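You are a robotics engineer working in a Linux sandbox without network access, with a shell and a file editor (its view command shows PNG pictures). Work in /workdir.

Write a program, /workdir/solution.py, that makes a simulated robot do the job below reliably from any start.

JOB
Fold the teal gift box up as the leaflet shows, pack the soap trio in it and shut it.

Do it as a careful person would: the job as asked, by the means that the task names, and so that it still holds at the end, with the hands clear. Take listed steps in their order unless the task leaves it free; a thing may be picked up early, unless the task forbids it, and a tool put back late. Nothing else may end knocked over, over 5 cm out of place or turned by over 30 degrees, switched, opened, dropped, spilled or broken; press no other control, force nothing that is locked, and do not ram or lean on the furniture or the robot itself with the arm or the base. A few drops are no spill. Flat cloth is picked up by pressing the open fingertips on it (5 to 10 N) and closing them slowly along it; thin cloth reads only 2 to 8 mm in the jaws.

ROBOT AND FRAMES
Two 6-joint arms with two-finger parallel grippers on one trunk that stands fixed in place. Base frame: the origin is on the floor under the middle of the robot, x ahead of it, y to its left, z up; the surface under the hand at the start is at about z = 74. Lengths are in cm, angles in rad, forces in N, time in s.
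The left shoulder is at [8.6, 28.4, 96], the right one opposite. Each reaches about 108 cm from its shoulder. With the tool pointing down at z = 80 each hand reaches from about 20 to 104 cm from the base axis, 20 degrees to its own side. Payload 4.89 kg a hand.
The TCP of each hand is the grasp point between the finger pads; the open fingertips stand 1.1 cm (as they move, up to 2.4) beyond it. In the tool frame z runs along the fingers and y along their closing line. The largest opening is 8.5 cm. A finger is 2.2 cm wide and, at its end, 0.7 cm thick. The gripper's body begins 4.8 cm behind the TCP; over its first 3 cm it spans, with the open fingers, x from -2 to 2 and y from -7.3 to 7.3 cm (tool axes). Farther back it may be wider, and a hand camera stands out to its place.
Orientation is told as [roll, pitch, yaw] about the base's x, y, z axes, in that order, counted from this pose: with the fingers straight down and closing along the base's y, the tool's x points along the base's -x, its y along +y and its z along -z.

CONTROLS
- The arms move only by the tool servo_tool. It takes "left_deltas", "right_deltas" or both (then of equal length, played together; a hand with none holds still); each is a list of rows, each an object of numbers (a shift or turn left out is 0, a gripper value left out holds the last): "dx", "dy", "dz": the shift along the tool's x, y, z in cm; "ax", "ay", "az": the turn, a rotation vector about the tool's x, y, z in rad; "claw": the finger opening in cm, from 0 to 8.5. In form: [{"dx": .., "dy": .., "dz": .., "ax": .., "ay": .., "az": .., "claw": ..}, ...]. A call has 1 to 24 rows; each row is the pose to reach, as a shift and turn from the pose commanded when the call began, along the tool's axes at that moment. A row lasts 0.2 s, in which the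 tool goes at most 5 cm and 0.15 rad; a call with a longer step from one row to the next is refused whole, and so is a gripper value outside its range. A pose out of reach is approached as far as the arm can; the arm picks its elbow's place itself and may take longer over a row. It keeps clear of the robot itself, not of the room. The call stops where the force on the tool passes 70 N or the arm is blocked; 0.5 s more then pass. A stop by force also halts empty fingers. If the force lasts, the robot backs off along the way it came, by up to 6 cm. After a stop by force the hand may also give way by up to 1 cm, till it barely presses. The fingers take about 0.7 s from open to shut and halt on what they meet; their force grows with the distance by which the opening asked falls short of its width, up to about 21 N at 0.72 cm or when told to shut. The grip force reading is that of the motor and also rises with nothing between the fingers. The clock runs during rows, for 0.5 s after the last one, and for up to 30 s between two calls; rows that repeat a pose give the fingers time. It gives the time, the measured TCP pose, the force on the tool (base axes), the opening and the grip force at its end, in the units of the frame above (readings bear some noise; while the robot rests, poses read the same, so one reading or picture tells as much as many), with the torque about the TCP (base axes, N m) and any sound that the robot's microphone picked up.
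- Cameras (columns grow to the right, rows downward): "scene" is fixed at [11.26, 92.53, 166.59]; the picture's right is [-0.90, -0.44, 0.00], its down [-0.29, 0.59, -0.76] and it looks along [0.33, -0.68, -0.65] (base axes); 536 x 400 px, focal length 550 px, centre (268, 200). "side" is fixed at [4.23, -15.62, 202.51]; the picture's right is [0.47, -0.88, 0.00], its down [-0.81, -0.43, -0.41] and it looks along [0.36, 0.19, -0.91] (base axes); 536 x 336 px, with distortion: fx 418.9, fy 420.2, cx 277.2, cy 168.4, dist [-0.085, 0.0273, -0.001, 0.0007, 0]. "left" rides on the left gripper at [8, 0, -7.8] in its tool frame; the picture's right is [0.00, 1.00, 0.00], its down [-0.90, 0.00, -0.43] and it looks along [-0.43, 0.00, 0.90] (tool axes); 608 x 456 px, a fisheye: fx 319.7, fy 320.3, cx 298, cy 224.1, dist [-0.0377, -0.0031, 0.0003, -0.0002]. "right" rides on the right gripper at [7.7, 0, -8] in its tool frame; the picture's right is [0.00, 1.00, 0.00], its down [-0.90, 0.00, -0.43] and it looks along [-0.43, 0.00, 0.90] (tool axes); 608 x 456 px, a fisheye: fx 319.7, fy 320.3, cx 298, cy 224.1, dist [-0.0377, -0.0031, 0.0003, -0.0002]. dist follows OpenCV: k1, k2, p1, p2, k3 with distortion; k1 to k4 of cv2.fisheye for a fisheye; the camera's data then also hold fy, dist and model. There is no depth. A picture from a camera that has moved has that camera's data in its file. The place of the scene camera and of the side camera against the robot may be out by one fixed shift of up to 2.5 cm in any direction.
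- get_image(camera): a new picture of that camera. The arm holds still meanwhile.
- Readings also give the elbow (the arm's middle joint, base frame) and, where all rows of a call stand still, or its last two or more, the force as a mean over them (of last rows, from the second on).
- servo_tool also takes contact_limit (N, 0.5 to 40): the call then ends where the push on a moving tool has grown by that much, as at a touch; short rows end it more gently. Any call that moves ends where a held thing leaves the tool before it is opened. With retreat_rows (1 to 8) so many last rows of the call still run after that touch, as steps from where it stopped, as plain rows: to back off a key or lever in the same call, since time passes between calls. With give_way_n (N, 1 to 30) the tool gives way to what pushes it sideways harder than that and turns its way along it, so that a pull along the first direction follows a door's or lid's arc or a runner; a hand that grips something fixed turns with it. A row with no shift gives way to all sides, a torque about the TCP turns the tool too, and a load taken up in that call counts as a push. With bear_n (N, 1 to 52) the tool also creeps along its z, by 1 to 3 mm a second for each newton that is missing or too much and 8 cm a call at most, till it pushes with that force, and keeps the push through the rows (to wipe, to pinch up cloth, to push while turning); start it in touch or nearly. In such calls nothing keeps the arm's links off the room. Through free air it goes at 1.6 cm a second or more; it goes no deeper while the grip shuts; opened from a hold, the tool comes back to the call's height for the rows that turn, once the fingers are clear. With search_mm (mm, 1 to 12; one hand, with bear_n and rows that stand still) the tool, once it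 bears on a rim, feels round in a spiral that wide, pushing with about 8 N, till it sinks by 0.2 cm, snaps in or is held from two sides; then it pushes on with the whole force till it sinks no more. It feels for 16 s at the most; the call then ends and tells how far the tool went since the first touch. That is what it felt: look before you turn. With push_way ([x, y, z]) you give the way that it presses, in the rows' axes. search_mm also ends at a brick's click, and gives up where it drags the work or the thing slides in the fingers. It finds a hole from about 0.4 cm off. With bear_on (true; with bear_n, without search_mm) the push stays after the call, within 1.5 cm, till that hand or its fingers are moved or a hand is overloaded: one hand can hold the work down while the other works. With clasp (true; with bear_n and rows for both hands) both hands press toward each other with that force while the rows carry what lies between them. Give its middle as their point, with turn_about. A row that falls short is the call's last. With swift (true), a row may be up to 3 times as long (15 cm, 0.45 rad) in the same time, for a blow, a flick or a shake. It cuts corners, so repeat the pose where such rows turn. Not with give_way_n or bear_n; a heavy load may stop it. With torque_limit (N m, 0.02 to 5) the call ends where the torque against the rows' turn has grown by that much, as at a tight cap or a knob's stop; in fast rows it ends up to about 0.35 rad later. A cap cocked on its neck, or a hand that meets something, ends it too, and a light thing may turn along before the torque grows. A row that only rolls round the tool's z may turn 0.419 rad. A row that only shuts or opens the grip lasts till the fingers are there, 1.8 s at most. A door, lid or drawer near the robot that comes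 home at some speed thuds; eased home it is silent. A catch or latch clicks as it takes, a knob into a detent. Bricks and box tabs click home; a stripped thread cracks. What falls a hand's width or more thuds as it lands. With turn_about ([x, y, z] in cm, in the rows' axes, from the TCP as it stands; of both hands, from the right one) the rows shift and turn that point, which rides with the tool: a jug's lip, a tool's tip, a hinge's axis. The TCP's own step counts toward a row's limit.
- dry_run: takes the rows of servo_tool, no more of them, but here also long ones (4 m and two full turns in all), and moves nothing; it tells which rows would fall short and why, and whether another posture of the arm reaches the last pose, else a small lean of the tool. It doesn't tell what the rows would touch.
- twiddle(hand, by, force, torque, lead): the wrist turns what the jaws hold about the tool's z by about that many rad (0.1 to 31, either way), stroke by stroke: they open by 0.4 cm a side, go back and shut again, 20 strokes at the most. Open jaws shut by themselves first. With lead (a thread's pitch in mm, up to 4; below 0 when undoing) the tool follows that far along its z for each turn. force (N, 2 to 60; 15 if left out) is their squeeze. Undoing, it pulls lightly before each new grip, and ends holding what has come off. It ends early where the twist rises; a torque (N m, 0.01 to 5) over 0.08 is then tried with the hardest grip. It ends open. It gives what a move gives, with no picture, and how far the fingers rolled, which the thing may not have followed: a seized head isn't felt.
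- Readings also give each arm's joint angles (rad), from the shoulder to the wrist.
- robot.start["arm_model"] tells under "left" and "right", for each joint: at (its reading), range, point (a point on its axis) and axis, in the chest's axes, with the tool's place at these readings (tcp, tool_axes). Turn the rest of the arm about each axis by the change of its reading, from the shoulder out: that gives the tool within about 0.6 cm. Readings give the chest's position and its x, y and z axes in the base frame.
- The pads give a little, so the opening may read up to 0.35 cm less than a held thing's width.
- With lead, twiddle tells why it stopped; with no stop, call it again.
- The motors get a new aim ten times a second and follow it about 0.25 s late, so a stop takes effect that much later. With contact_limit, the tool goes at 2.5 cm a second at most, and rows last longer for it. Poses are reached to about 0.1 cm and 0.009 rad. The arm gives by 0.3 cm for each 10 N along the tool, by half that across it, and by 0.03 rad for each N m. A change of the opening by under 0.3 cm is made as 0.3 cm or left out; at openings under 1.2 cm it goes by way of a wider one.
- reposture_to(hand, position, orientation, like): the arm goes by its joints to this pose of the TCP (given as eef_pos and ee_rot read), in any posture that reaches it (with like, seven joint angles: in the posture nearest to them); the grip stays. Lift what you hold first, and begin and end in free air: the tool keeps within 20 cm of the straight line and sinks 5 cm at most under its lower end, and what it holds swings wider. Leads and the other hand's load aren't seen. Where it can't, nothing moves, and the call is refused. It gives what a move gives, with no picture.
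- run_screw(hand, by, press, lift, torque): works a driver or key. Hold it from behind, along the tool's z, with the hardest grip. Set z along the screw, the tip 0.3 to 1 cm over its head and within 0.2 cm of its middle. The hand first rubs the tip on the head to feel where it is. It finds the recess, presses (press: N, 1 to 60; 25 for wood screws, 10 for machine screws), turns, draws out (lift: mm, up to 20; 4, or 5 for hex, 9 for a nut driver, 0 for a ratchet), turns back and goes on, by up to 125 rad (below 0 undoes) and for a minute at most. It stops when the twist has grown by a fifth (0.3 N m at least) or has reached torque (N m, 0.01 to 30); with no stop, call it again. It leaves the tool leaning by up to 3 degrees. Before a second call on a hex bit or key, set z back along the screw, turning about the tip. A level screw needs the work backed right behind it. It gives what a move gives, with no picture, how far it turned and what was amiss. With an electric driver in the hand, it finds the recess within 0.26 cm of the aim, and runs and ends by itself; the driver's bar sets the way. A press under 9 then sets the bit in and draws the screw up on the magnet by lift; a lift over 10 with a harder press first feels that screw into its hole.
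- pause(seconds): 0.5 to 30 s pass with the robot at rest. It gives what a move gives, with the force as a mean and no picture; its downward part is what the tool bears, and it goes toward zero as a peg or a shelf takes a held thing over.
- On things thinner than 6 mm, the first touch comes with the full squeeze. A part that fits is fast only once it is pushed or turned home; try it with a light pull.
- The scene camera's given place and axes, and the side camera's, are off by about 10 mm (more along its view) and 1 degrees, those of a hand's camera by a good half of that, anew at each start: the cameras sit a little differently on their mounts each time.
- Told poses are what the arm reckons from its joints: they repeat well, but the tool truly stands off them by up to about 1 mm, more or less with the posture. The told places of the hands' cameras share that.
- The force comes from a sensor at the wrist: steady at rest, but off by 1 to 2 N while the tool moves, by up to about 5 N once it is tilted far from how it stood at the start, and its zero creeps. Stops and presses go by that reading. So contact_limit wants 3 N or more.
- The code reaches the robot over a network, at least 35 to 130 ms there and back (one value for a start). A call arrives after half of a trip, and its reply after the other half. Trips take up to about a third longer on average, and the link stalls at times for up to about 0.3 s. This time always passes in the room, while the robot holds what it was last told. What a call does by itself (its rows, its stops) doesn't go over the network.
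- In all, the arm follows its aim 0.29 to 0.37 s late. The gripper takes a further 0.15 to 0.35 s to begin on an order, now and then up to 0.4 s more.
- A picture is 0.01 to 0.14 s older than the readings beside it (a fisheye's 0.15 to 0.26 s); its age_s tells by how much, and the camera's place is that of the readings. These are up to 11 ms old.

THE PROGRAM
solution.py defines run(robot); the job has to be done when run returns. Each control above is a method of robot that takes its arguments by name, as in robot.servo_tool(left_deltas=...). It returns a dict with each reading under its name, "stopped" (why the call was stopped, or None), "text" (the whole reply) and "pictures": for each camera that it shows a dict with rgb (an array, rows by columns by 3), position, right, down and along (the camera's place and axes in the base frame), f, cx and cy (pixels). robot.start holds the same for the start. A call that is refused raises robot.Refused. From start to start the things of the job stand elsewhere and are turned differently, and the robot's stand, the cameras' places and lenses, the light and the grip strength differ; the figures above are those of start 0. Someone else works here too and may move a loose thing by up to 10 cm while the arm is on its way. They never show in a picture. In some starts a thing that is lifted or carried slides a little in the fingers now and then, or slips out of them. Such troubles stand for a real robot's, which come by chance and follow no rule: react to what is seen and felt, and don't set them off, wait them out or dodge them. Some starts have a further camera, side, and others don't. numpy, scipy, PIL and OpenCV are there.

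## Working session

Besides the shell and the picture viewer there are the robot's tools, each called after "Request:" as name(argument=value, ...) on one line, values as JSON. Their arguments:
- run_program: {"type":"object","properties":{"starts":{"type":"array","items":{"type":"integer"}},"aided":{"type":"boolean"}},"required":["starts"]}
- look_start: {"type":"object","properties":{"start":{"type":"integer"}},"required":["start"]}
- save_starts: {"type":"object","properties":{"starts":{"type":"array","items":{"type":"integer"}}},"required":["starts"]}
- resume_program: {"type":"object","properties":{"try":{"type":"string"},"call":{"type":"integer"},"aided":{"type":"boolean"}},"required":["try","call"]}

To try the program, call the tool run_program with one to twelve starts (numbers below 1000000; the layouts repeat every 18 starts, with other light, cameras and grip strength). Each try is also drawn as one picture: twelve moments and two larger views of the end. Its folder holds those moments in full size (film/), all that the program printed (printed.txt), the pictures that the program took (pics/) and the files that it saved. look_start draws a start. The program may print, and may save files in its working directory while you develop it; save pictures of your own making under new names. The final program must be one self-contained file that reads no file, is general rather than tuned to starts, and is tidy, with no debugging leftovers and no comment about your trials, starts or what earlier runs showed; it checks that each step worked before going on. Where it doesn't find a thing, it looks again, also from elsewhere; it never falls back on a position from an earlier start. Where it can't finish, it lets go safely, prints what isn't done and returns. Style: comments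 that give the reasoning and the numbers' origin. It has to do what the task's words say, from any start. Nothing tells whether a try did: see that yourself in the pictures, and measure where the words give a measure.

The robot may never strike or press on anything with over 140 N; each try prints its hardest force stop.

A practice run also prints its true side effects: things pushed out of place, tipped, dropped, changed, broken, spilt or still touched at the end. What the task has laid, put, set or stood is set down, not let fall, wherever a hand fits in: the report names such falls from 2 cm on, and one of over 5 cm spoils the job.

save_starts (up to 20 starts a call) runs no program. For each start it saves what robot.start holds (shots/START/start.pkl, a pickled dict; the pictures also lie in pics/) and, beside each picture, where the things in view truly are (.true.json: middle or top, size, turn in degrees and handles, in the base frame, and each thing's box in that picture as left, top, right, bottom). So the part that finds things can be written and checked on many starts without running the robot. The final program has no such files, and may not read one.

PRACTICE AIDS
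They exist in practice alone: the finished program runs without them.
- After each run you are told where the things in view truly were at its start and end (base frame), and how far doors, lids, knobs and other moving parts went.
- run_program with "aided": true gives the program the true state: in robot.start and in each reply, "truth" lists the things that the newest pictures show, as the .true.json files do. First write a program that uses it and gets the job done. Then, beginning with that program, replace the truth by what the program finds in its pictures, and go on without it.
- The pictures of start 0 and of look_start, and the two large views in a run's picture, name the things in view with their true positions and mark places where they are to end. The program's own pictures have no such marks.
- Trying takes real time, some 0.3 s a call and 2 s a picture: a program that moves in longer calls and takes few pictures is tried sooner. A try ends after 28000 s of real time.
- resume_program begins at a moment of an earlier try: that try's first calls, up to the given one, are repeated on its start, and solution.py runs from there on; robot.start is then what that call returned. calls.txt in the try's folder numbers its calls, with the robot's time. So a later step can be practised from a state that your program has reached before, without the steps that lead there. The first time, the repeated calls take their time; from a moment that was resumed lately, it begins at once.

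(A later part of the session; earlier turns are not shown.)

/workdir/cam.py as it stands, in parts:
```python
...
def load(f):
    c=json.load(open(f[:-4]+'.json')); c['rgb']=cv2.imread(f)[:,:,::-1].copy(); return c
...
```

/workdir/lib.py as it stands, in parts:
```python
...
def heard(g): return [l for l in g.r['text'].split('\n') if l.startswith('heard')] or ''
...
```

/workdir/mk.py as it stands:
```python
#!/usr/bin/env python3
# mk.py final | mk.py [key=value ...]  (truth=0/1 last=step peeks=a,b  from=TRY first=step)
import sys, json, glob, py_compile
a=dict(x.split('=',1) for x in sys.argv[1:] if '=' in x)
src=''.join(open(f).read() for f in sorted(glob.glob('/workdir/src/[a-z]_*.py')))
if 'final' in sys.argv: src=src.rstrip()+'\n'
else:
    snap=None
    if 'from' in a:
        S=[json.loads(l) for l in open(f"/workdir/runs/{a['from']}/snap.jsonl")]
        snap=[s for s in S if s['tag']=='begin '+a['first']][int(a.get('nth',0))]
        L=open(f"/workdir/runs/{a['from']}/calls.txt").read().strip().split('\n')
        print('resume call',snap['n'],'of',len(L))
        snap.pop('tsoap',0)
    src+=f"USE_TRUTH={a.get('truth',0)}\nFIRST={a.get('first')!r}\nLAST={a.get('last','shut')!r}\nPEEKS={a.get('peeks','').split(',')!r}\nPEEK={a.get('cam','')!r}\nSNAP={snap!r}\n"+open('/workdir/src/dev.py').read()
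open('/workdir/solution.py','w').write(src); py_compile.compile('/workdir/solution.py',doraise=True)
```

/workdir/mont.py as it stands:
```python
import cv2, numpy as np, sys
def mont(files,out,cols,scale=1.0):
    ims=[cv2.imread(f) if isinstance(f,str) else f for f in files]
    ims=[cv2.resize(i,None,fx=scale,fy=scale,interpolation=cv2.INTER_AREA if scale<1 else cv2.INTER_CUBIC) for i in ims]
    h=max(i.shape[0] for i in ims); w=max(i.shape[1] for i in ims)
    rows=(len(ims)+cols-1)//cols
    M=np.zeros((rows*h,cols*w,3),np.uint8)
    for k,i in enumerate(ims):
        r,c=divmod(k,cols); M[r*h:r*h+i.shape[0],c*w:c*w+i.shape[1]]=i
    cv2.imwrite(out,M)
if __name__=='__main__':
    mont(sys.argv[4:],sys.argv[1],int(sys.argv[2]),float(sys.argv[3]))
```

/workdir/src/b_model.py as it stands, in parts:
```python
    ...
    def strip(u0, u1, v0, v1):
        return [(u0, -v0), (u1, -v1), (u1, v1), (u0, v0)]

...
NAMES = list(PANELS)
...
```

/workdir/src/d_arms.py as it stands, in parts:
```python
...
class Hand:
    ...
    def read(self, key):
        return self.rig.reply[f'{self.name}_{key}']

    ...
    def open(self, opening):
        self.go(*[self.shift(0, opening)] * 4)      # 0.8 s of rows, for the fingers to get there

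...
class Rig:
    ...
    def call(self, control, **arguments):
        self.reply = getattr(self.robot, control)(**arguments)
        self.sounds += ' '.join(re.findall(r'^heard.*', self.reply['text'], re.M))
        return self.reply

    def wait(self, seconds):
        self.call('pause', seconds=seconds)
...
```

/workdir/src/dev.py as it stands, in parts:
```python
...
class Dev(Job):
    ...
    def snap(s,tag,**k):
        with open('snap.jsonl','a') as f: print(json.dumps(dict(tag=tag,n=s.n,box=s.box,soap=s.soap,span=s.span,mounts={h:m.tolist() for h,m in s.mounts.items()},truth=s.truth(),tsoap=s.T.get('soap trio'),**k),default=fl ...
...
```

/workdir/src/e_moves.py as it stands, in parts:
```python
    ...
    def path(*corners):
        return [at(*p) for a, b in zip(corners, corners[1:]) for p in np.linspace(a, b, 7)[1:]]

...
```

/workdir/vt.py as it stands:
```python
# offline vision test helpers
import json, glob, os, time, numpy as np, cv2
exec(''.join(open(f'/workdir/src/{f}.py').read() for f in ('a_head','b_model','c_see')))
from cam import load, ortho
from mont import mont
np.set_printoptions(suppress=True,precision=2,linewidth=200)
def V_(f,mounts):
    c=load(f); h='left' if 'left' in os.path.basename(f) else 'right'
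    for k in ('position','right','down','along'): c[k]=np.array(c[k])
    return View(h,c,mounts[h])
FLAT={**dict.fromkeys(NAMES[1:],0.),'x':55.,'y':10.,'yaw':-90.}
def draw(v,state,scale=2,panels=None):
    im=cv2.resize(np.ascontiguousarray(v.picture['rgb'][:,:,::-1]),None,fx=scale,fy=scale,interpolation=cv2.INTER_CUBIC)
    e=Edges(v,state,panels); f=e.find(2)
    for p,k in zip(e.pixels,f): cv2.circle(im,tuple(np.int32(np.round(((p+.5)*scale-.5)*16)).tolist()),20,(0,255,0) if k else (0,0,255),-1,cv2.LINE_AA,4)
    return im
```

Request:
run_program(starts=[1], aided=true)

```text
start 1: the program ran to its end; ended at 73 s after 54 calls; force stops 0; side effects: none; picture: runs/057_start1/film.png
truly, at the start (base frame, cm): teal gift box middle [39.3, 22.1, 74.1], turned -88.0 degrees; soap trio middle [49.3, -8.7, 75.4], turned -147.0 degrees; teal gift box inside top [39.7, 22.1, 74.3], turned -88.0 degrees; teal gift box right lid wing middle [56.1, 12.5, 74.1], turned to 0.0 degrees (shut 90.0, open 0.0); teal gift box right back ear middle [47.8, 10.9, 74.1], turned to 0.0 degrees (shut 90.0, open 0.0); leaflet middle [81.5, 4.7, 87.3], turned -91.0 degrees; teal gift box left lid wing middle [55.5, 32.7, 74.1], turned to 0.0 degrees (shut 90.0, open 0.0); teal gift box left back ear middle [47.1, 33.8, 74.1], turned to 0.0 degrees (shut 90.0, open 0.0); teal gift box left inner wall middle [38.8, 40.0, 74.1], turned to 0.0 degrees (shut 90.0, open 0.0); teal gift box right inner wall middle [39.8, 4.2, 74.1], turned to 0.0 degrees (shut 90.0, open 0.0); teal gift box right wall top middle [39.7, 7.2, 74.1], turned to 0.0 degrees (shut 90.0, open 0.0); teal gift box left wall top middle [38.8, 37.1, 74.1], turned to 0.0 degrees (shut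 90.0, open 0.0); teal gift box right outer wall middle [39.6, 10.1, 74.1], turned to -0.0 degrees (shut 90.0, open 0.0); teal gift box left outer wall middle [38.9, 34.1, 74.1], turned to -0.0 degrees (shut 90.0, open 0.0); teal gift box lid middle [55.7, 22.6, 74.1], turned to -0.0 degrees (shut 90.0, open 0.0); teal gift box back wall middle [47.6, 22.4, 74.1], turned to -0.0 degrees (shut 90.0, open 0.0)
truly, at the end (base frame, cm): teal gift box middle [40.5, 1.8, 74.2], turned -88.0 degrees; soap trio middle [43.1, -29.5, 75.4], turned -180.0 degrees; teal gift box inside top [40.9, 1.8, 74.3], turned -88.0 degrees; teal gift box left inner wall middle [39.9, 19.7, 74.2], turned to -0.0 degrees (shut 90.0, open 0.0); teal gift box right inner wall middle [41.2, -16.1, 74.2], turned to 0.1 degrees (shut 90.0, open 0.0); teal gift box left wall top middle [40.0, 16.8, 74.2], turned to 0.3 degrees (shut 90.0, open 0.0); teal gift box right wall top middle [41.1, -13.2, 74.2], turned to -0.1 degrees (shut 90.0, open 0.0); teal gift box left outer wall middle [40.1, 13.8, 74.2], turned to 0.0 degrees (shut 90.0, open 0.0); teal gift box right outer wall middle [40.9, -10.2, 74.2], turned to 0.0 degrees (shut 90.0, open 0.0); teal gift box left front ear middle [31.9, 13.0, 74.2], turned to 0.0 degrees (shut 90.0, open 0.0); teal gift box right front ear middle [32.8, -9.9, 74.2], turned to 0.0 degrees (shut 90.0, open 0.0); teal gift box left back ear middle [48.3, 13.6, 74.2], turned to 0.1 degrees (shut 90.0, open 0.0); teal gift box right back ear middle [49.1, -9.3, 74.2], turned to 0.0 degrees (shut 90.0, open 0.0); teal gift box front wall middle [32.2, 1.5, 74.2], turned to 0.0 degrees (shut 90.0, open 0.0); teal gift box left lid wing middle [56.7, 12.5,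 74.2], turned to 0.0 degrees (shut 90.0, open 0.0); teal gift box right lid wing middle [57.4, -7.7, 74.2], turned to 0.0 degrees (shut 90.0, open 0.0)
truly, parts that move: teal gift box right lid wing turns from 90 (shut) to 0 (open) degrees: 0 at the start, 0 to 0 on the way, 0 at the end; teal gift box right back ear turns from 90 (shut) to 0 (open) degrees: 0 at the start, 0 to 0 on the way, 0 at the end; teal gift box left lid wing turns from 90 (shut) to 0 (open) degrees: 0 at the start, 0 to 0 on the way, 0 at the end; teal gift box left back ear turns from 90 (shut) to 0 (open) degrees: 0 at the start, 0 to 0.1 on the way, 0.1 at the end; teal gift box left inner wall turns from 90 (shut) to 0 (open) degrees: 0 at the start, 0 to 0 on the way, -0 at the end; teal gift box right inner wall turns from 90 (shut) to 0 (open) degrees: 0 at the start, 0 to 0.2 on the way, 0.1 at the end; teal gift box right wall top turns from 90 (shut) to 0 (open) degrees: 0 at the start, -0.2 to 0.3 on the way, -0.1 at the end; teal gift box left wall top turns from 90 (shut) to 0 (open) degrees: 0 at the start, 0 to 0.3 on the way, 0.3 at the end
FAILED prepare KeyError('clock')
```

```bash
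cd /workdir && python3 - <<'EOF'
s=open('src/d_arms.py').read()
s=s.replace("""        self.reply = getattr(self.robot, control)(**arguments)
        self.sounds += ' '.join(re.findall(r'^heard.*', self.reply['text'], re.M))
        return self.reply
""","""        reply = getattr(self.robot, control)(**arguments)
        self.reply = {**self.reply, **reply}
        self.sounds += ' '.join(re.findall(r'^heard.*', reply['text'], re.M))
        return reply
""")
open('src/d_arms.py','w').write(s)
EOF
cut -c1-200 runs/057_start1/log.txt | head -48; wc -l runs/057_start1/calls.txt; ./mk.py truth=1
```

```text
==== prepare
  [1] pictures:922 l p=[21.96 -0.03 32.01] F=[ 0.5 -0.4  0.4] w=0.0 r p=[22.01 -0.   32.02] F=[-0.1  0.2 -0.6] w=0.0  
  [6] pictures:922 l p=[22.08 -0.02 31.98] F=[-0.9  0.4 -0.2] w=0.0 r p=[21.91 -0.01 31.98] F=[ 0.8 -0.4  0.9] w=0.0  
  [11] grip_soap:1034 r p=[-0.07  0.   15.01] F=[-0.4 -0.7 -0.4] w=8.53  
  [14] grip_soap:1039 r p=[0.03 0.01 7.03] F=[0.3 0.6 0.1] w=8.53  
  [15] grip_soap:1040 r p=[-0.   -0.02  2.93] F=[-0.4  0.1  0. ] w=8.53  
  [16] grip_soap:1041 r p=[ 0.01 -0.03  2.96] F=[-0.6 -0.1  0.1] w=5.4  
  [17] grip_soap:1043 r p=[0.01 0.01 4.12] F=[-0.4 -0.4 -2. ] w=5.4  
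  [18] park_soap:1054 r p=[-0.01  0.02  4.15] F=[-1.  0. -2.] w=5.4  
  [19] park_soap:1055 r p=[0.   0.   2.95] F=[-0.9 -0.3 -2.3] w=5.4  stopped in row 8 (right hand): the force on the tool changed by as much as was asked; the 
  [20] park_soap:1056 r p=[0.   0.   2.96] F=[-0.8 -0.2 -0.3] w=8.53  
  [21] park_soap:1057 r p=[-0.02 -0.01 14.94] F=[-0.4  0.  -0.5] w=8.53  
  [24] slide:1002 l p=[12.05 -0.34 12.65] F=[-0.   0.1  0.1] w=0.0 r p=[11.99  0.35 12.51] F=[-0.1  0.2  0. ] w=0.0  
  [25] slide:1003 l p=[11.96 -0.33  3.26] F=[ 0.4 -0.1  0.4] w=0.0 r p=[11.95  0.31  3.28] F=[-0.1 -0.2  0.3] w=0.0  
  [26] slide:1006 l p=[11.97 -0.3   2.68] F=[ 0.4 -1.4  6.8] w=0.0 r p=[12.1   0.32  2.68] F=[ 1.5 -1.6  8.9] w=0.0  
  [27] slide:1009 l p=[-7.68  0.34  2.69] F=[3.5 0.2 4. ] w=0.0 r p=[31.58  0.37  2.67] F=[-3.2 -1.2  9. ] w=0.0  
  [28] slide:1009 l p=[-12.61   0.51   2.68] F=[ 3.2 -0.9  6.7] w=0.0 r p=[36.58  0.49  2.65] F=[-3.6 -0.5  9.1] w=0.0  
  [29] slide:1010 l p=[-12.59   0.52  12.46] F=[-0.5  0.3 -0.8] w=0.0 r p=[36.75  0.46 12.43] F=[-0.1 -0.3  0.2] w=0.0  
  [30] pictures:922 l p=[22.   -2.97 23.  ] F=[1.1 0.4 0.8] w=0.0 r p=[21.98 -2.92 22.96] F=[ 0.2 -0.  -0.7] w=0.0  
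  [35] pictures:922 l p=[16.05  5.96 19.92] F=[-0.5 -0.3 -0.1] w=0.0 r p=[16.05  5.95 20.01] F=[-0.1 -0.1  0.9] w=0.0  
  [40] pictures:922 l p=[12.05 -1.98 16.04] F=[ 0.4 -0.1  0.3] w=0.0 r p=[11.96 -1.96 16.03] F=[ 1.4  0.9 -1.3] w=0.0  
  [45] pictures:922 l p=[21.97 -3.   22.99] F=[-0.4 -0.8 -0.9] w=0.0 r p=[21.96 -2.98 22.98] F=[-1.3 -0.5  0.6] w=0.0  
  [50] pictures:922 l p=[21.97 -2.98 22.99] F=[-0.3  0.5 -0.1] w=0.0 r p=[22.   -3.   23.01] F=[ 0.3 -0.2 -0.3] w=0.0  
Traceback (most recent call last):
  File "solution.py", line 1240, in run
    log('====',n); j.peek=n in PEEKS; j.snap('begin '+n); f()
                                                          ~^^
  File "solution.py", line 1079, in prepare
    self.look()
    ~~~~~~~~~^^
  File "solution.py", line 1224, in look
    log(f'[{s.n}] t={s.reply["clock"]:.0f} SEEN ',fmt(s.box),'agree %.2f'%agreement(s.views,s.box),'soap',s.soap and np.array(s.soap))
                     ~~~~~~~^^^^^^^^^
KeyError: 'clock'

54 runs/057_start1/calls.txt
```

Request:
run_program(starts=[1], aided=true)

```text
start 1: the program ran to its end; ended at 636 s after 332 calls; force stops 0; side effects: none; picture: runs/058_start1/film.png
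truly, at the start (base frame, cm): teal gift box middle [39.3, 22.1, 74.1], turned -88.0 degrees; soap trio middle [49.3, -8.7, 75.4], turned -147.0 degrees; teal gift box inside top [39.7, 22.1, 74.3], turned -88.0 degrees; teal gift box right lid wing middle [56.1, 12.5, 74.1], turned to 0.0 degrees (shut 90.0, open 0.0); teal gift box right back ear middle [47.8, 10.9, 74.1], turned to 0.0 degrees (shut 90.0, open 0.0); leaflet middle [81.5, 4.7, 87.3], turned -91.0 degrees; teal gift box left lid wing middle [55.5, 32.7, 74.1], turned to 0.0 degrees (shut 90.0, open 0.0); teal gift box left back ear middle [47.1, 33.8, 74.1], turned to 0.0 degrees (shut 90.0, open 0.0); teal gift box left inner wall middle [38.8, 40.0, 74.1], turned to 0.0 degrees (shut 90.0, open 0.0); teal gift box right inner wall middle [39.8, 4.2, 74.1], turned to 0.0 degrees (shut 90.0, open 0.0); teal gift box right wall top middle [39.7, 7.2, 74.1], turned to 0.0 degrees (shut 90.0, open 0.0); teal gift box left wall top middle [38.8, 37.1, 74.1], turned to 0.0 degrees (shut 90.0, open 0.0); teal gift box right outer wall middle [39.6, 10.1, 74.1], turned to -0.0 degrees (shut 90.0, open 0.0); teal gift box left outer wall middle [38.9, 34.1, 74.1], turned to -0.0 degrees (shut 90.0, open 0.0); teal gift box lid middle [55.7, 22.6, 74.1], turned to -0.0 degrees (shut 90.0, open 0.0); teal gift box back wall middle [47.6, 22.4, 74.1], turned to -0.0 degrees (shut 90.0, open 0.0)
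truly, at the end (base frame, cm): teal gift box middle [40.5, 0.1, 74.1], turned -91.0 degrees; soap trio middle [43.1, -29.5, 75.4], turned 180.0 degrees; teal gift box inside top [40.9, 0.1, 74.3], turned -91.0 degrees; teal gift box left lid wing middle [48.3, 10.1, 84.7], turned to 0.2 degrees (shut 90.0, open 0.0); teal gift box right lid wing middle [48.0, -10.2, 84.7], turned to 0.2 degrees (shut 90.0, open 0.0); teal gift box left wall top middle [40.6, 9.1, 79.4], turned to 91.5 degrees (shut 90.0, open 0.0); teal gift box right wall top middle [40.3, -8.9, 79.4], turned to 94.7 degrees (shut 90.0, open 0.0); teal gift box right outer wall middle [40.3, -9.3, 76.8], turned to 89.5 degrees (shut 90.0, open 0.0); teal gift box right inner wall middle [40.3, -8.6, 76.8], turned to 85.7 degrees (shut 90.0, open 0.0); teal gift box left outer wall middle [40.6, 9.4, 76.8], turned to 89.5 degrees (shut 90.0, open 0.0); teal gift box right front ear middle [37.1, -8.9, 76.7], turned to 89.5 degrees (shut 90.0, open 0.0); teal gift box left front ear middle [37.4, 9.2, 76.7], turned to 89.5 degrees (shut 90.0, open 0.0); teal gift box left inner wall middle [40.6, 8.8, 76.8], turned to 89.0 degrees (shut 90.0, open 0.0); teal gift box left back ear middle [43.9, 9.0, 76.7], turned to 89.5 degrees (shut 90.0, open 0.0); teal gift box tuck flap middle [51.0, -0.1, 91.8], turned to -4.9 degrees (shut 90.0, open 0.0); teal gift box lid middle [48.1, -0.1, 84.6], turned to -19.4 degrees (shut 90.0, open 0.0)
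truly, parts that move: teal gift box right lid wing turns from 90 (shut) to 0 (open) degrees: 0 at the start, 0 to 0.2 on the way, 0.2 at the end; teal gift box right back ear turns from 90 (shut) to 0 (open) degrees: 0 at the start, -35.4 to 153.6 on the way, 89.5 at the end; teal gift box left lid wing turns from 90 (shut) to 0 (open) degrees: 0 at the start, 0 to 0.3 on the way, 0.2 at the end; teal gift box left back ear turns from 90 (shut) to 0 (open) degrees: 0 at the start, -35.4 to 156.9 on the way, 89.5 at the end; teal gift box left inner wall turns from 90 (shut) to 0 (open) degrees: 0 at the start, -8.4 to 108.7 on the way, 89 at the end; teal gift box right inner wall turns from 90 (shut) to 0 (open) degrees: 0 at the start, -9.7 to 108.5 on the way, 85.7 at the end; teal gift box right wall top turns from 90 (shut) to 0 (open) degrees: 0 at the start, -0.3 to 113.6 on the way, 94.7 at the end; teal gift box left wall top turns from 90 (shut) to 0 (open) degrees: 0 at the start, -0.3 to 112.6 on the way, 91.5 at the end
FAILED soap Setback('the right arm fell short of its pose')
```

```bash
cd /workdir; grep -E "====|SEEN|TRUTH|confirm|heard|span|left the" runs/058_start1/log.txt | cut -c1-210; grep -A12 "==== soap" runs/058_start1/log.txt | cut -c1-150; grep -n "scoop" runs/058_start1/log.txt | cut -c1-110 | head -32
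```

```text
==== prepare
[54] t=73 SEEN  (40.28 0.22 -88.8)  agree 0.97 soap [ 43.02 -29.57 179.17   0.95]
      TRUTH  (40.21 0.33 -88.8)  tilt 0 soap ([43.1, -29.5, 75.4], 180.0)
span (np.float64(23.0), np.float64(72.5)) mounts {'left': array([-0.18, -0.28,  0.  ,  0.41, -0.21,  0.01]), 'right': array([ 0.29,  0.83, -0.39, -1.01,  0.2 , -0.15])}
==== front
[60] confirm (40.28 0.17 -88.8)  truth (40.22 0.32 -88.8) 
[94] t=149 SEEN  (41.00 0.14 -86.7) front=87 agree 0.92 soap [ 42.99 -29.63  -0.66   0.96]
      TRUTH  (40.95 0.29 -86.5) front=88 Lfe=-18 Rfe=-18 tilt 0 soap ([43.1, -29.5, 75.4], 180.0)
==== handle
[110] confirm (40.33 -0.18 -89.0) fr truth (40.28 -0.02 -88.8) fr
[128] t=210 SEEN  (40.32 -0.13 -88.9) front=88 tuck=63 Lfe=-18 Rfe=-18 agree 0.95 soap [ 43.01 -29.65 179.19   0.95]
      TRUTH  (40.28 0.00 -88.8) front=88 Lfe=-18 Rfe=-18 tilt 0 soap ([43.1, -29.5, 75.4], 180.0)
==== back
[134] confirm (40.33 -0.17 -88.9) fr truth (40.28 -0.00 -88.8) fr
  [149] unpin:584 l p=[17.56 -0.09  6.85] F=[ 0.4  0.4 -1.3] w=6.04  stopped in row 3 (left hand): the held thing left the tool; the commanded pose is now the 
[166] t=298 SEEN  (40.29 0.03 -89.3) front=88 back=87 lid=2 Lfe=-18 Rfe=-18 agree 0.84 soap [ 43.02 -29.61 179.59   0.96]
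      TRUTH  (40.27 0.13 -89.1) front=88 tuck=2 Lfe=-18 Lbe=-16 Rfe=-18 Rbe=-16 tilt 0 soap ([43.1, -29.5, 75.4], 180.0)
==== right ears
[172] confirm (40.30 -0.01 -89.2) fr truth (40.25 0.15 -89.3) fro
  [181] unpin:584 l p=[17.65 -0.08  7.45] F=[ 0.1 -0.2  0.2] w=5.96  stopped in row 4 (left hand): the held thing left the tool; the commanded pose is now the 
[187] t=345 SEEN  (40.34 0.04 -89.2) front=83 back=80 tuck=2 Lfe=-18 Lbe=-16 Rfe=87 Rbe=86 agree 0.89 soap [ 43.01 -29.6   -0.91   0.95]
      TRUTH  (40.30 0.13 -89.4) front=88 back=88 tuck=2 Lfe=-18 Lbe=-16 Rfe=88 Rbe=88 tilt 0 soap ([43.1, -29.5, 75.4], 180.0)
==== left ears
[193] confirm (40.35 0.02 -89.2) fro truth (40.27 0.13 -89.3) fro
  [202] unpin:584 r p=[17.44 -0.15  7.44] F=[ 0.4  0.2 -0.5] w=7.04  stopped in row 4 (right hand): the held thing left the tool; the commanded pose is now the
[208] t=394 SEEN  (40.34 0.02 -89.2) front=81 back=80 tuck=2 Lfe=87 Lbe=90 Rfe=88 Rbe=88 agree 0.84 soap [ 42.99 -29.61  -1.02   0.96]
      TRUTH  (40.30 0.13 -89.4) front=83 back=80 tuck=2 Lfe=88 Lbe=91 Rfe=88 Rbe=88 tilt 0 soap ([43.1, -29.5, 75.4], 180.0)
==== square
[219] t=418 SEEN  (40.35 0.07 -91.0) front=81 back=85 tuck=2 Lfe=88 Lbe=91 Rfe=88 Rbe=88 agree 0.88 soap [ 43.03 -29.62  -0.78   0.96]
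      TRUTH  (40.33 0.17 -90.9) front=83 back=80 tuck=2 Lfe=88 Lbe=91 Rfe=88 Rbe=88 tilt 0 soap ([43.1, -29.5, 75.4], 180.0)
==== right wall
[225] confirm (40.35 0.01 -91.0) fro truth (40.34 0.18 -90.9) fro
  [254] roll_side_wall:817 r p=[ 9.01 -1.31  4.15] F=[-1.4 -1.   0.9] w=3.04 ['heard: click, click'] 
[265] t=507 SEEN  (40.28 0.00 -91.5) front=83 back=80 tuck=2 Lfe=88 Lbe=91 Rfe=88 Rbe=88 Ro=90 Rt=96 Ri=92 agree 0.56 soap [  43.    -29.6  -180.37    0.96]
      TRUTH  (40.37 0.07 -90.9) front=84 back=85 tuck=2 Lfe=88 Lbe=91 Rfe=90 Rbe=90 Ro=90 Rt=93 Ri=87 tilt 0 soap ([43.1, -29.5, 75.4], 180.0)
==== left wall
[271] confirm (40.22 0.12 -91.7) fro truth (40.37 0.15 -91.2) fro
  [300] roll_side_wall:817 l p=[ 9.09 -1.27  4.1 ] F=[-2.2 -0.  -0.3] w=3.04 ['heard: click, click'] 
[311] t=598 SEEN  (39.58 0.15 -90.8) front=84 back=85 tuck=2 Lfe=88 Lbe=91 Lo=89 Lt=94 Li=93 Rfe=90 Rbe=90 Ro=90 Rt=93 Ri=87 agree 0.61 soap [ 43.01 -29.58 179.49   0.96]
      TRUTH  (40.47 0.20 -90.9) front=88 back=88 tuck=2 Lfe=90 Lbe=90 Lo=90 Lt=90 Li=89 Rfe=90 Rbe=90 Ro=90 Rt=95 Ri=86 tilt 0 soap ([43.1, -29.5, 75.4], 180.0)
==== lid back
[317] confirm (40.31 0.09 -91.4) fro truth (40.43 0.10 -91.0) fro
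[328] t=628 SEEN  (40.45 -0.02 -91.2) front=88 back=88 lid=-19 tuck=2 Lfe=90 Lbe=90 Lo=90 Lt=90 Li=89 Rfe=90 Rbe=90 Ro=90 Rt=95 Ri=86 agree 0.88 soap [ 43.   -29.6   -0.5    0.96]
      TRUTH  (40.47 0.10 -90.9) front=89 back=89 tuck=-5 Lfe=90 Lbe=90 Lo=90 Lt=92 Li=89 Rfe=90 Rbe=90 Ro=90 Rt=95 Ri=86 tilt 0 soap ([43.1, -29.5, 75.4], 180.0)
==== soap
    log('====',n); j.peek=n in PEEKS; j.snap('begin '+n); f()
==== soap
  [329] grip_soap:1035 r p=[-0.11  0.13 15.06] F=[-0.6  0.6  0.9] w=8.48  
  [332] grip_soap:1040 r p=[-0.17 -0.08 13.31] F=[ 1.  -0.5 -0.3] w=8.48  
Traceback (most recent call last):
  File "solution.py", line 1241, in run
    log('====',n); j.peek=n in PEEKS; j.snap('begin '+n); f()
                                                          ~^^
  File "solution.py", line 1136, in soap_in
    self.pack_soap()
    ~~~~~~~~~~~~~~^^
  File "solution.py", line 1063, in pack_soap
    self.grip_soap(-90)
    ~~~~~~~~~~~~~~^^^^^
34:  [62] scoop:622 r p=[  2.64 -12.84   8.34] F=[ 0.3 -0.5 -0.2] w=0.0  
35:  [63] scoop:624 r p=[  2.76 -12.86   2.83] F=[ 0.2 -0.1  0.6] w=0.0  
36:  [64] scoop:628 r p=[  2.74 -12.89   2.41] F=[-0.3  0.2 -0.6] w=0.0  stopped in row 7 (right hand): the fo
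37:  [65] scoop:632 r p=[  2.67 -12.07   2.41] F=[ 0.4 -3.4  4.9] w=0.0  
38:  [66] scoop:639 r p=[  2.68 -12.03   2.41] F=[ -1.1 -13.6   7.3] w=0.0  
39:  [67] scoop:639 r p=[  2.68 -11.98   2.4 ] F=[  0.2 -16.6   8.3] w=0.0  
40:  [68] scoop:639 r p=[  2.7  -11.84   2.39] F=[  0.9 -17.9   9. ] w=0.0  
41:  [69] scoop:639 r p=[  2.71 -11.8    2.39] F=[  0.3 -20.5   9.4] w=0.0  
42:  [70] scoop:639 r p=[  2.72 -11.76   2.41] F=[  0.4 -21.1   9.6] w=0.0  
43:  [71] scoop:639 r p=[  2.74 -11.67   2.42] F=[  1.3 -23.2  10.4] w=0.0  
44:  [72] scoop:642 r p=[ 2.7  -9.38  6.06] F=[-0.5 -0.5 -0.8] w=0.0  
45:  [73] scoop:646 r p=[ 2.69 -9.45  8.04] F=[-0.2 -0.2 -1. ] w=0.0  
46:  [74] scoop:622 r p=[  2.7  -12.71   8.27] F=[-0.1  0.4 -0.5] w=0.0  
47:  [75] scoop:624 r p=[  2.65 -12.83   2.92] F=[ 0.1 -0.9  0.5] w=0.0  
48:  [76] scoop:632 r p=[  2.72 -12.15   2.4 ] F=[ 0.4 -1.5  3.2] w=0.0  
49:  [77] scoop:639 r p=[  2.74 -11.85   2.41] F=[-0.3 -1.5  3.1] w=0.0  
50:  [78] scoop:639 r p=[  2.71 -11.49   2.38] F=[ 0.3 -1.9  2.6] w=0.0  
51:  [79] scoop:639 r p=[  2.72 -11.46   2.38] F=[ -1.1 -12.    5.7] w=0.0  
52:  [80] scoop:639 r p=[  2.74 -11.43   2.43] F=[ -0.6 -19.5   6.9] w=0.0  
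53:  [81] scoop:639 r p=[  2.74 -11.42   2.44] F=[  0.7 -23.7  10. ] w=0.0  
54:  [82] scoop:639 r p=[  2.77 -11.19   2.4 ] F=[  1.4 -19.9  11.5] w=0.0  
55:  [83] scoop:639 r p=[  2.77 -11.17   2.41] F=[  0.9 -23.7  10.8] w=0.0  
56:  [84] scoop:639 r p=[  2.77 -11.16   2.41] F=[  1.6 -27.7  12.1] w=0.0  
57:  [85] scoop:642 r p=[ 2.71 -8.9   6.06] F=[ 0.7 -6.7  2.2] w=0.0  
77:  [112] scoop:622 r p=[ 1.91 28.4   8.35] F=[-0.4  0.   0.1] w=0.0  
78:  [113] scoop:624 r p=[ 2.05 28.45  2.87] F=[0.3 0.5 0.7] w=0.0  
79:  [114] scoop:628 r p=[ 1.98 28.49  2.41] F=[-0.4 -0.7  0.8] w=0.0  stopped in row 9 (right hand): the forc
80:  [115] scoop:632 r p=[ 1.98 27.75  2.4 ] F=[1.2 1.9 2.8] w=0.0  
81:  [116] scoop:639 r p=[ 2.01 27.61  2.4 ] F=[-0.4  8.1  1.1] w=0.0  
82:  [117] scoop:639 r p=[ 2.01 27.59  2.41] F=[-0.3 14.3 -0.4] w=0.0  
83:  [118] scoop:639 r p=[ 1.99 27.57  2.47] F=[-2.2 18.7 -0.6] w=0.0  
84:  [119] scoop:642 r p=[ 2.01 25.91  6.09] F=[-0.6 11.9  6.6] w=0.0  
```

```bash
cd /workdir && python3 - <<'EOF'
import pickle
AM=pickle.load(open('shots/0/start.pkl','rb'))['arm_model']
print(AM['right']['range'],AM['left']['range'])
EOF
tail -3 runs/058_start1/calls.txt | cut -c1-300; ls runs/058_start1/pics | grep png | tr '\n' ' '; cat > t.py <<'EOF'
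from vt import *
d='runs/058_start1'
S=[json.loads(l) for l in open(d+'/snap.jsonl')]; S=[s for s in S if s['tag']=='look']
fs=sorted(glob.glob(d+'/pics/*_right.png')); print([s['n'] for s in S])
ims=[]
for n in (166,208,265,328):
    for h,k in (('left',2),('right',0)):
        f=[f for f in glob.glob(d+f'/pics/*_{h}.png') if int(os.path.basename(f)[:3])==n-k]
        im=cv2.imread(f[0]); ims.append(im[20:400,:420] if h=='left' else im[20:400,188:])
mont(ims,'v/a.png',4,1.1)
EOF
python3 t.py
```

```text
[[-2.96706, 2.96706], [-1.65806, 1.95477], [0.0, 0.0], [0.03491, 2.86234], [-1.15192, 4.76475], [-2.96706, 2.96706], [-3.05433, 3.05433]] [[-2.96706, 2.96706], [-1.65806, 1.95477], [0.0, 0.0], [0.03491, 2.86234], [-1.15192, 4.76475], [-2.96706, 2.96706], [-3.05433, 3.05433]]
330 634.7 s pause
331 634.8 s get_image
332 635.8 s servo_tool
000_left.png 000_right.png 000_scene.png 000_side.png 003_left.png 005_right.png 009_left.png 011_right.png 015_right.png 028_right.png 040_left.png 042_right.png 046_left.png 048_right.png 052_left.png 054_right.png 057_left.png 060_right.png 063_left.png 065_right.png 073_right.png 114_left.png 116_right.png 125_left.png 127_right.png 135_right.png 154_left.png 156_right.png 163_right.png 198_left.png 200_right.png 206_right.png 221_left.png 223_right.png 230_left.png 245_left.png 247_right.png 257_left.png 259_right.png 265_right.png 306_left.png 308_right.png 315_left.png 355_left.png 357_right.png 364_right.png 373_left.png 375_right.png 378_right.png [54, 94, 128, 166, 187, 208, 219, 265, 311, 328]Traceback (most recent call last):
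  File "/workdir/t.py", line 9, in <module>
    im=cv2.imread(f[0]); ims.append(im[20:400,:420] if h=='left' else im[20:400,188:])
                  ~^^^
IndexError: list index out of range
```

```bash
cd /workdir && cat >> vt.py <<'EOF'
def looks(d,tag='look'):
    """snapshots of a try with the files of their last pictures"""
    S=[json.loads(l) for l in open(d+'/snap.jsonl')]
    calls=[l for l in open(d+'/calls.txt').read().strip().split('\n') if l[:1].isdigit()]
    fs=sorted((f for f in glob.glob(d+'/pics/*.png') if not os.path.basename(f).startswith('000')),key=lambda f:int(os.path.basename(f).split('_')[0]))
    out=[]; step=''
    for s in S:
        if s['tag'].startswith('begin'): step=s['tag'][6:]
        if s['tag']!=tag: continue
        k=s['npic'] if 'npic' in s else sum('get_image' in l for l in calls[:s['n']])
        s['files']=fs[k-s.get('nviews',2):k]; s['step']=step; s['mounts']={h:np.array(m) for h,m in s['mounts'].items()}; out.append(s)
    return out
def short(k): return k if ' ' not in k else k[0].upper()+''.join(w[0] for w in k.split()[1:])
def fmt(s): return '(%.2f %.2f %.1f) '%(s['x'],s['y'],s['yaw'])+' '.join(f'{short(k)}={s[k]:.0f}' for k in NAMES[1:] if abs(s[k])>1.5)
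EOF
cat > t.py <<'EOF'
from vt import *
L=looks('runs/058_start1'); ims=[]
for s in L:
    if s['n'] in (166,208,265,328):
        for f in s['files']:
            im=cv2.imread(f); ims.append(im[40:400,60:400] if 'left' in f else im[40:400,210:550])
mont(ims,'v/a.png',4,1.35)
EOF
python3 t.py
```

```text
(no output)
```

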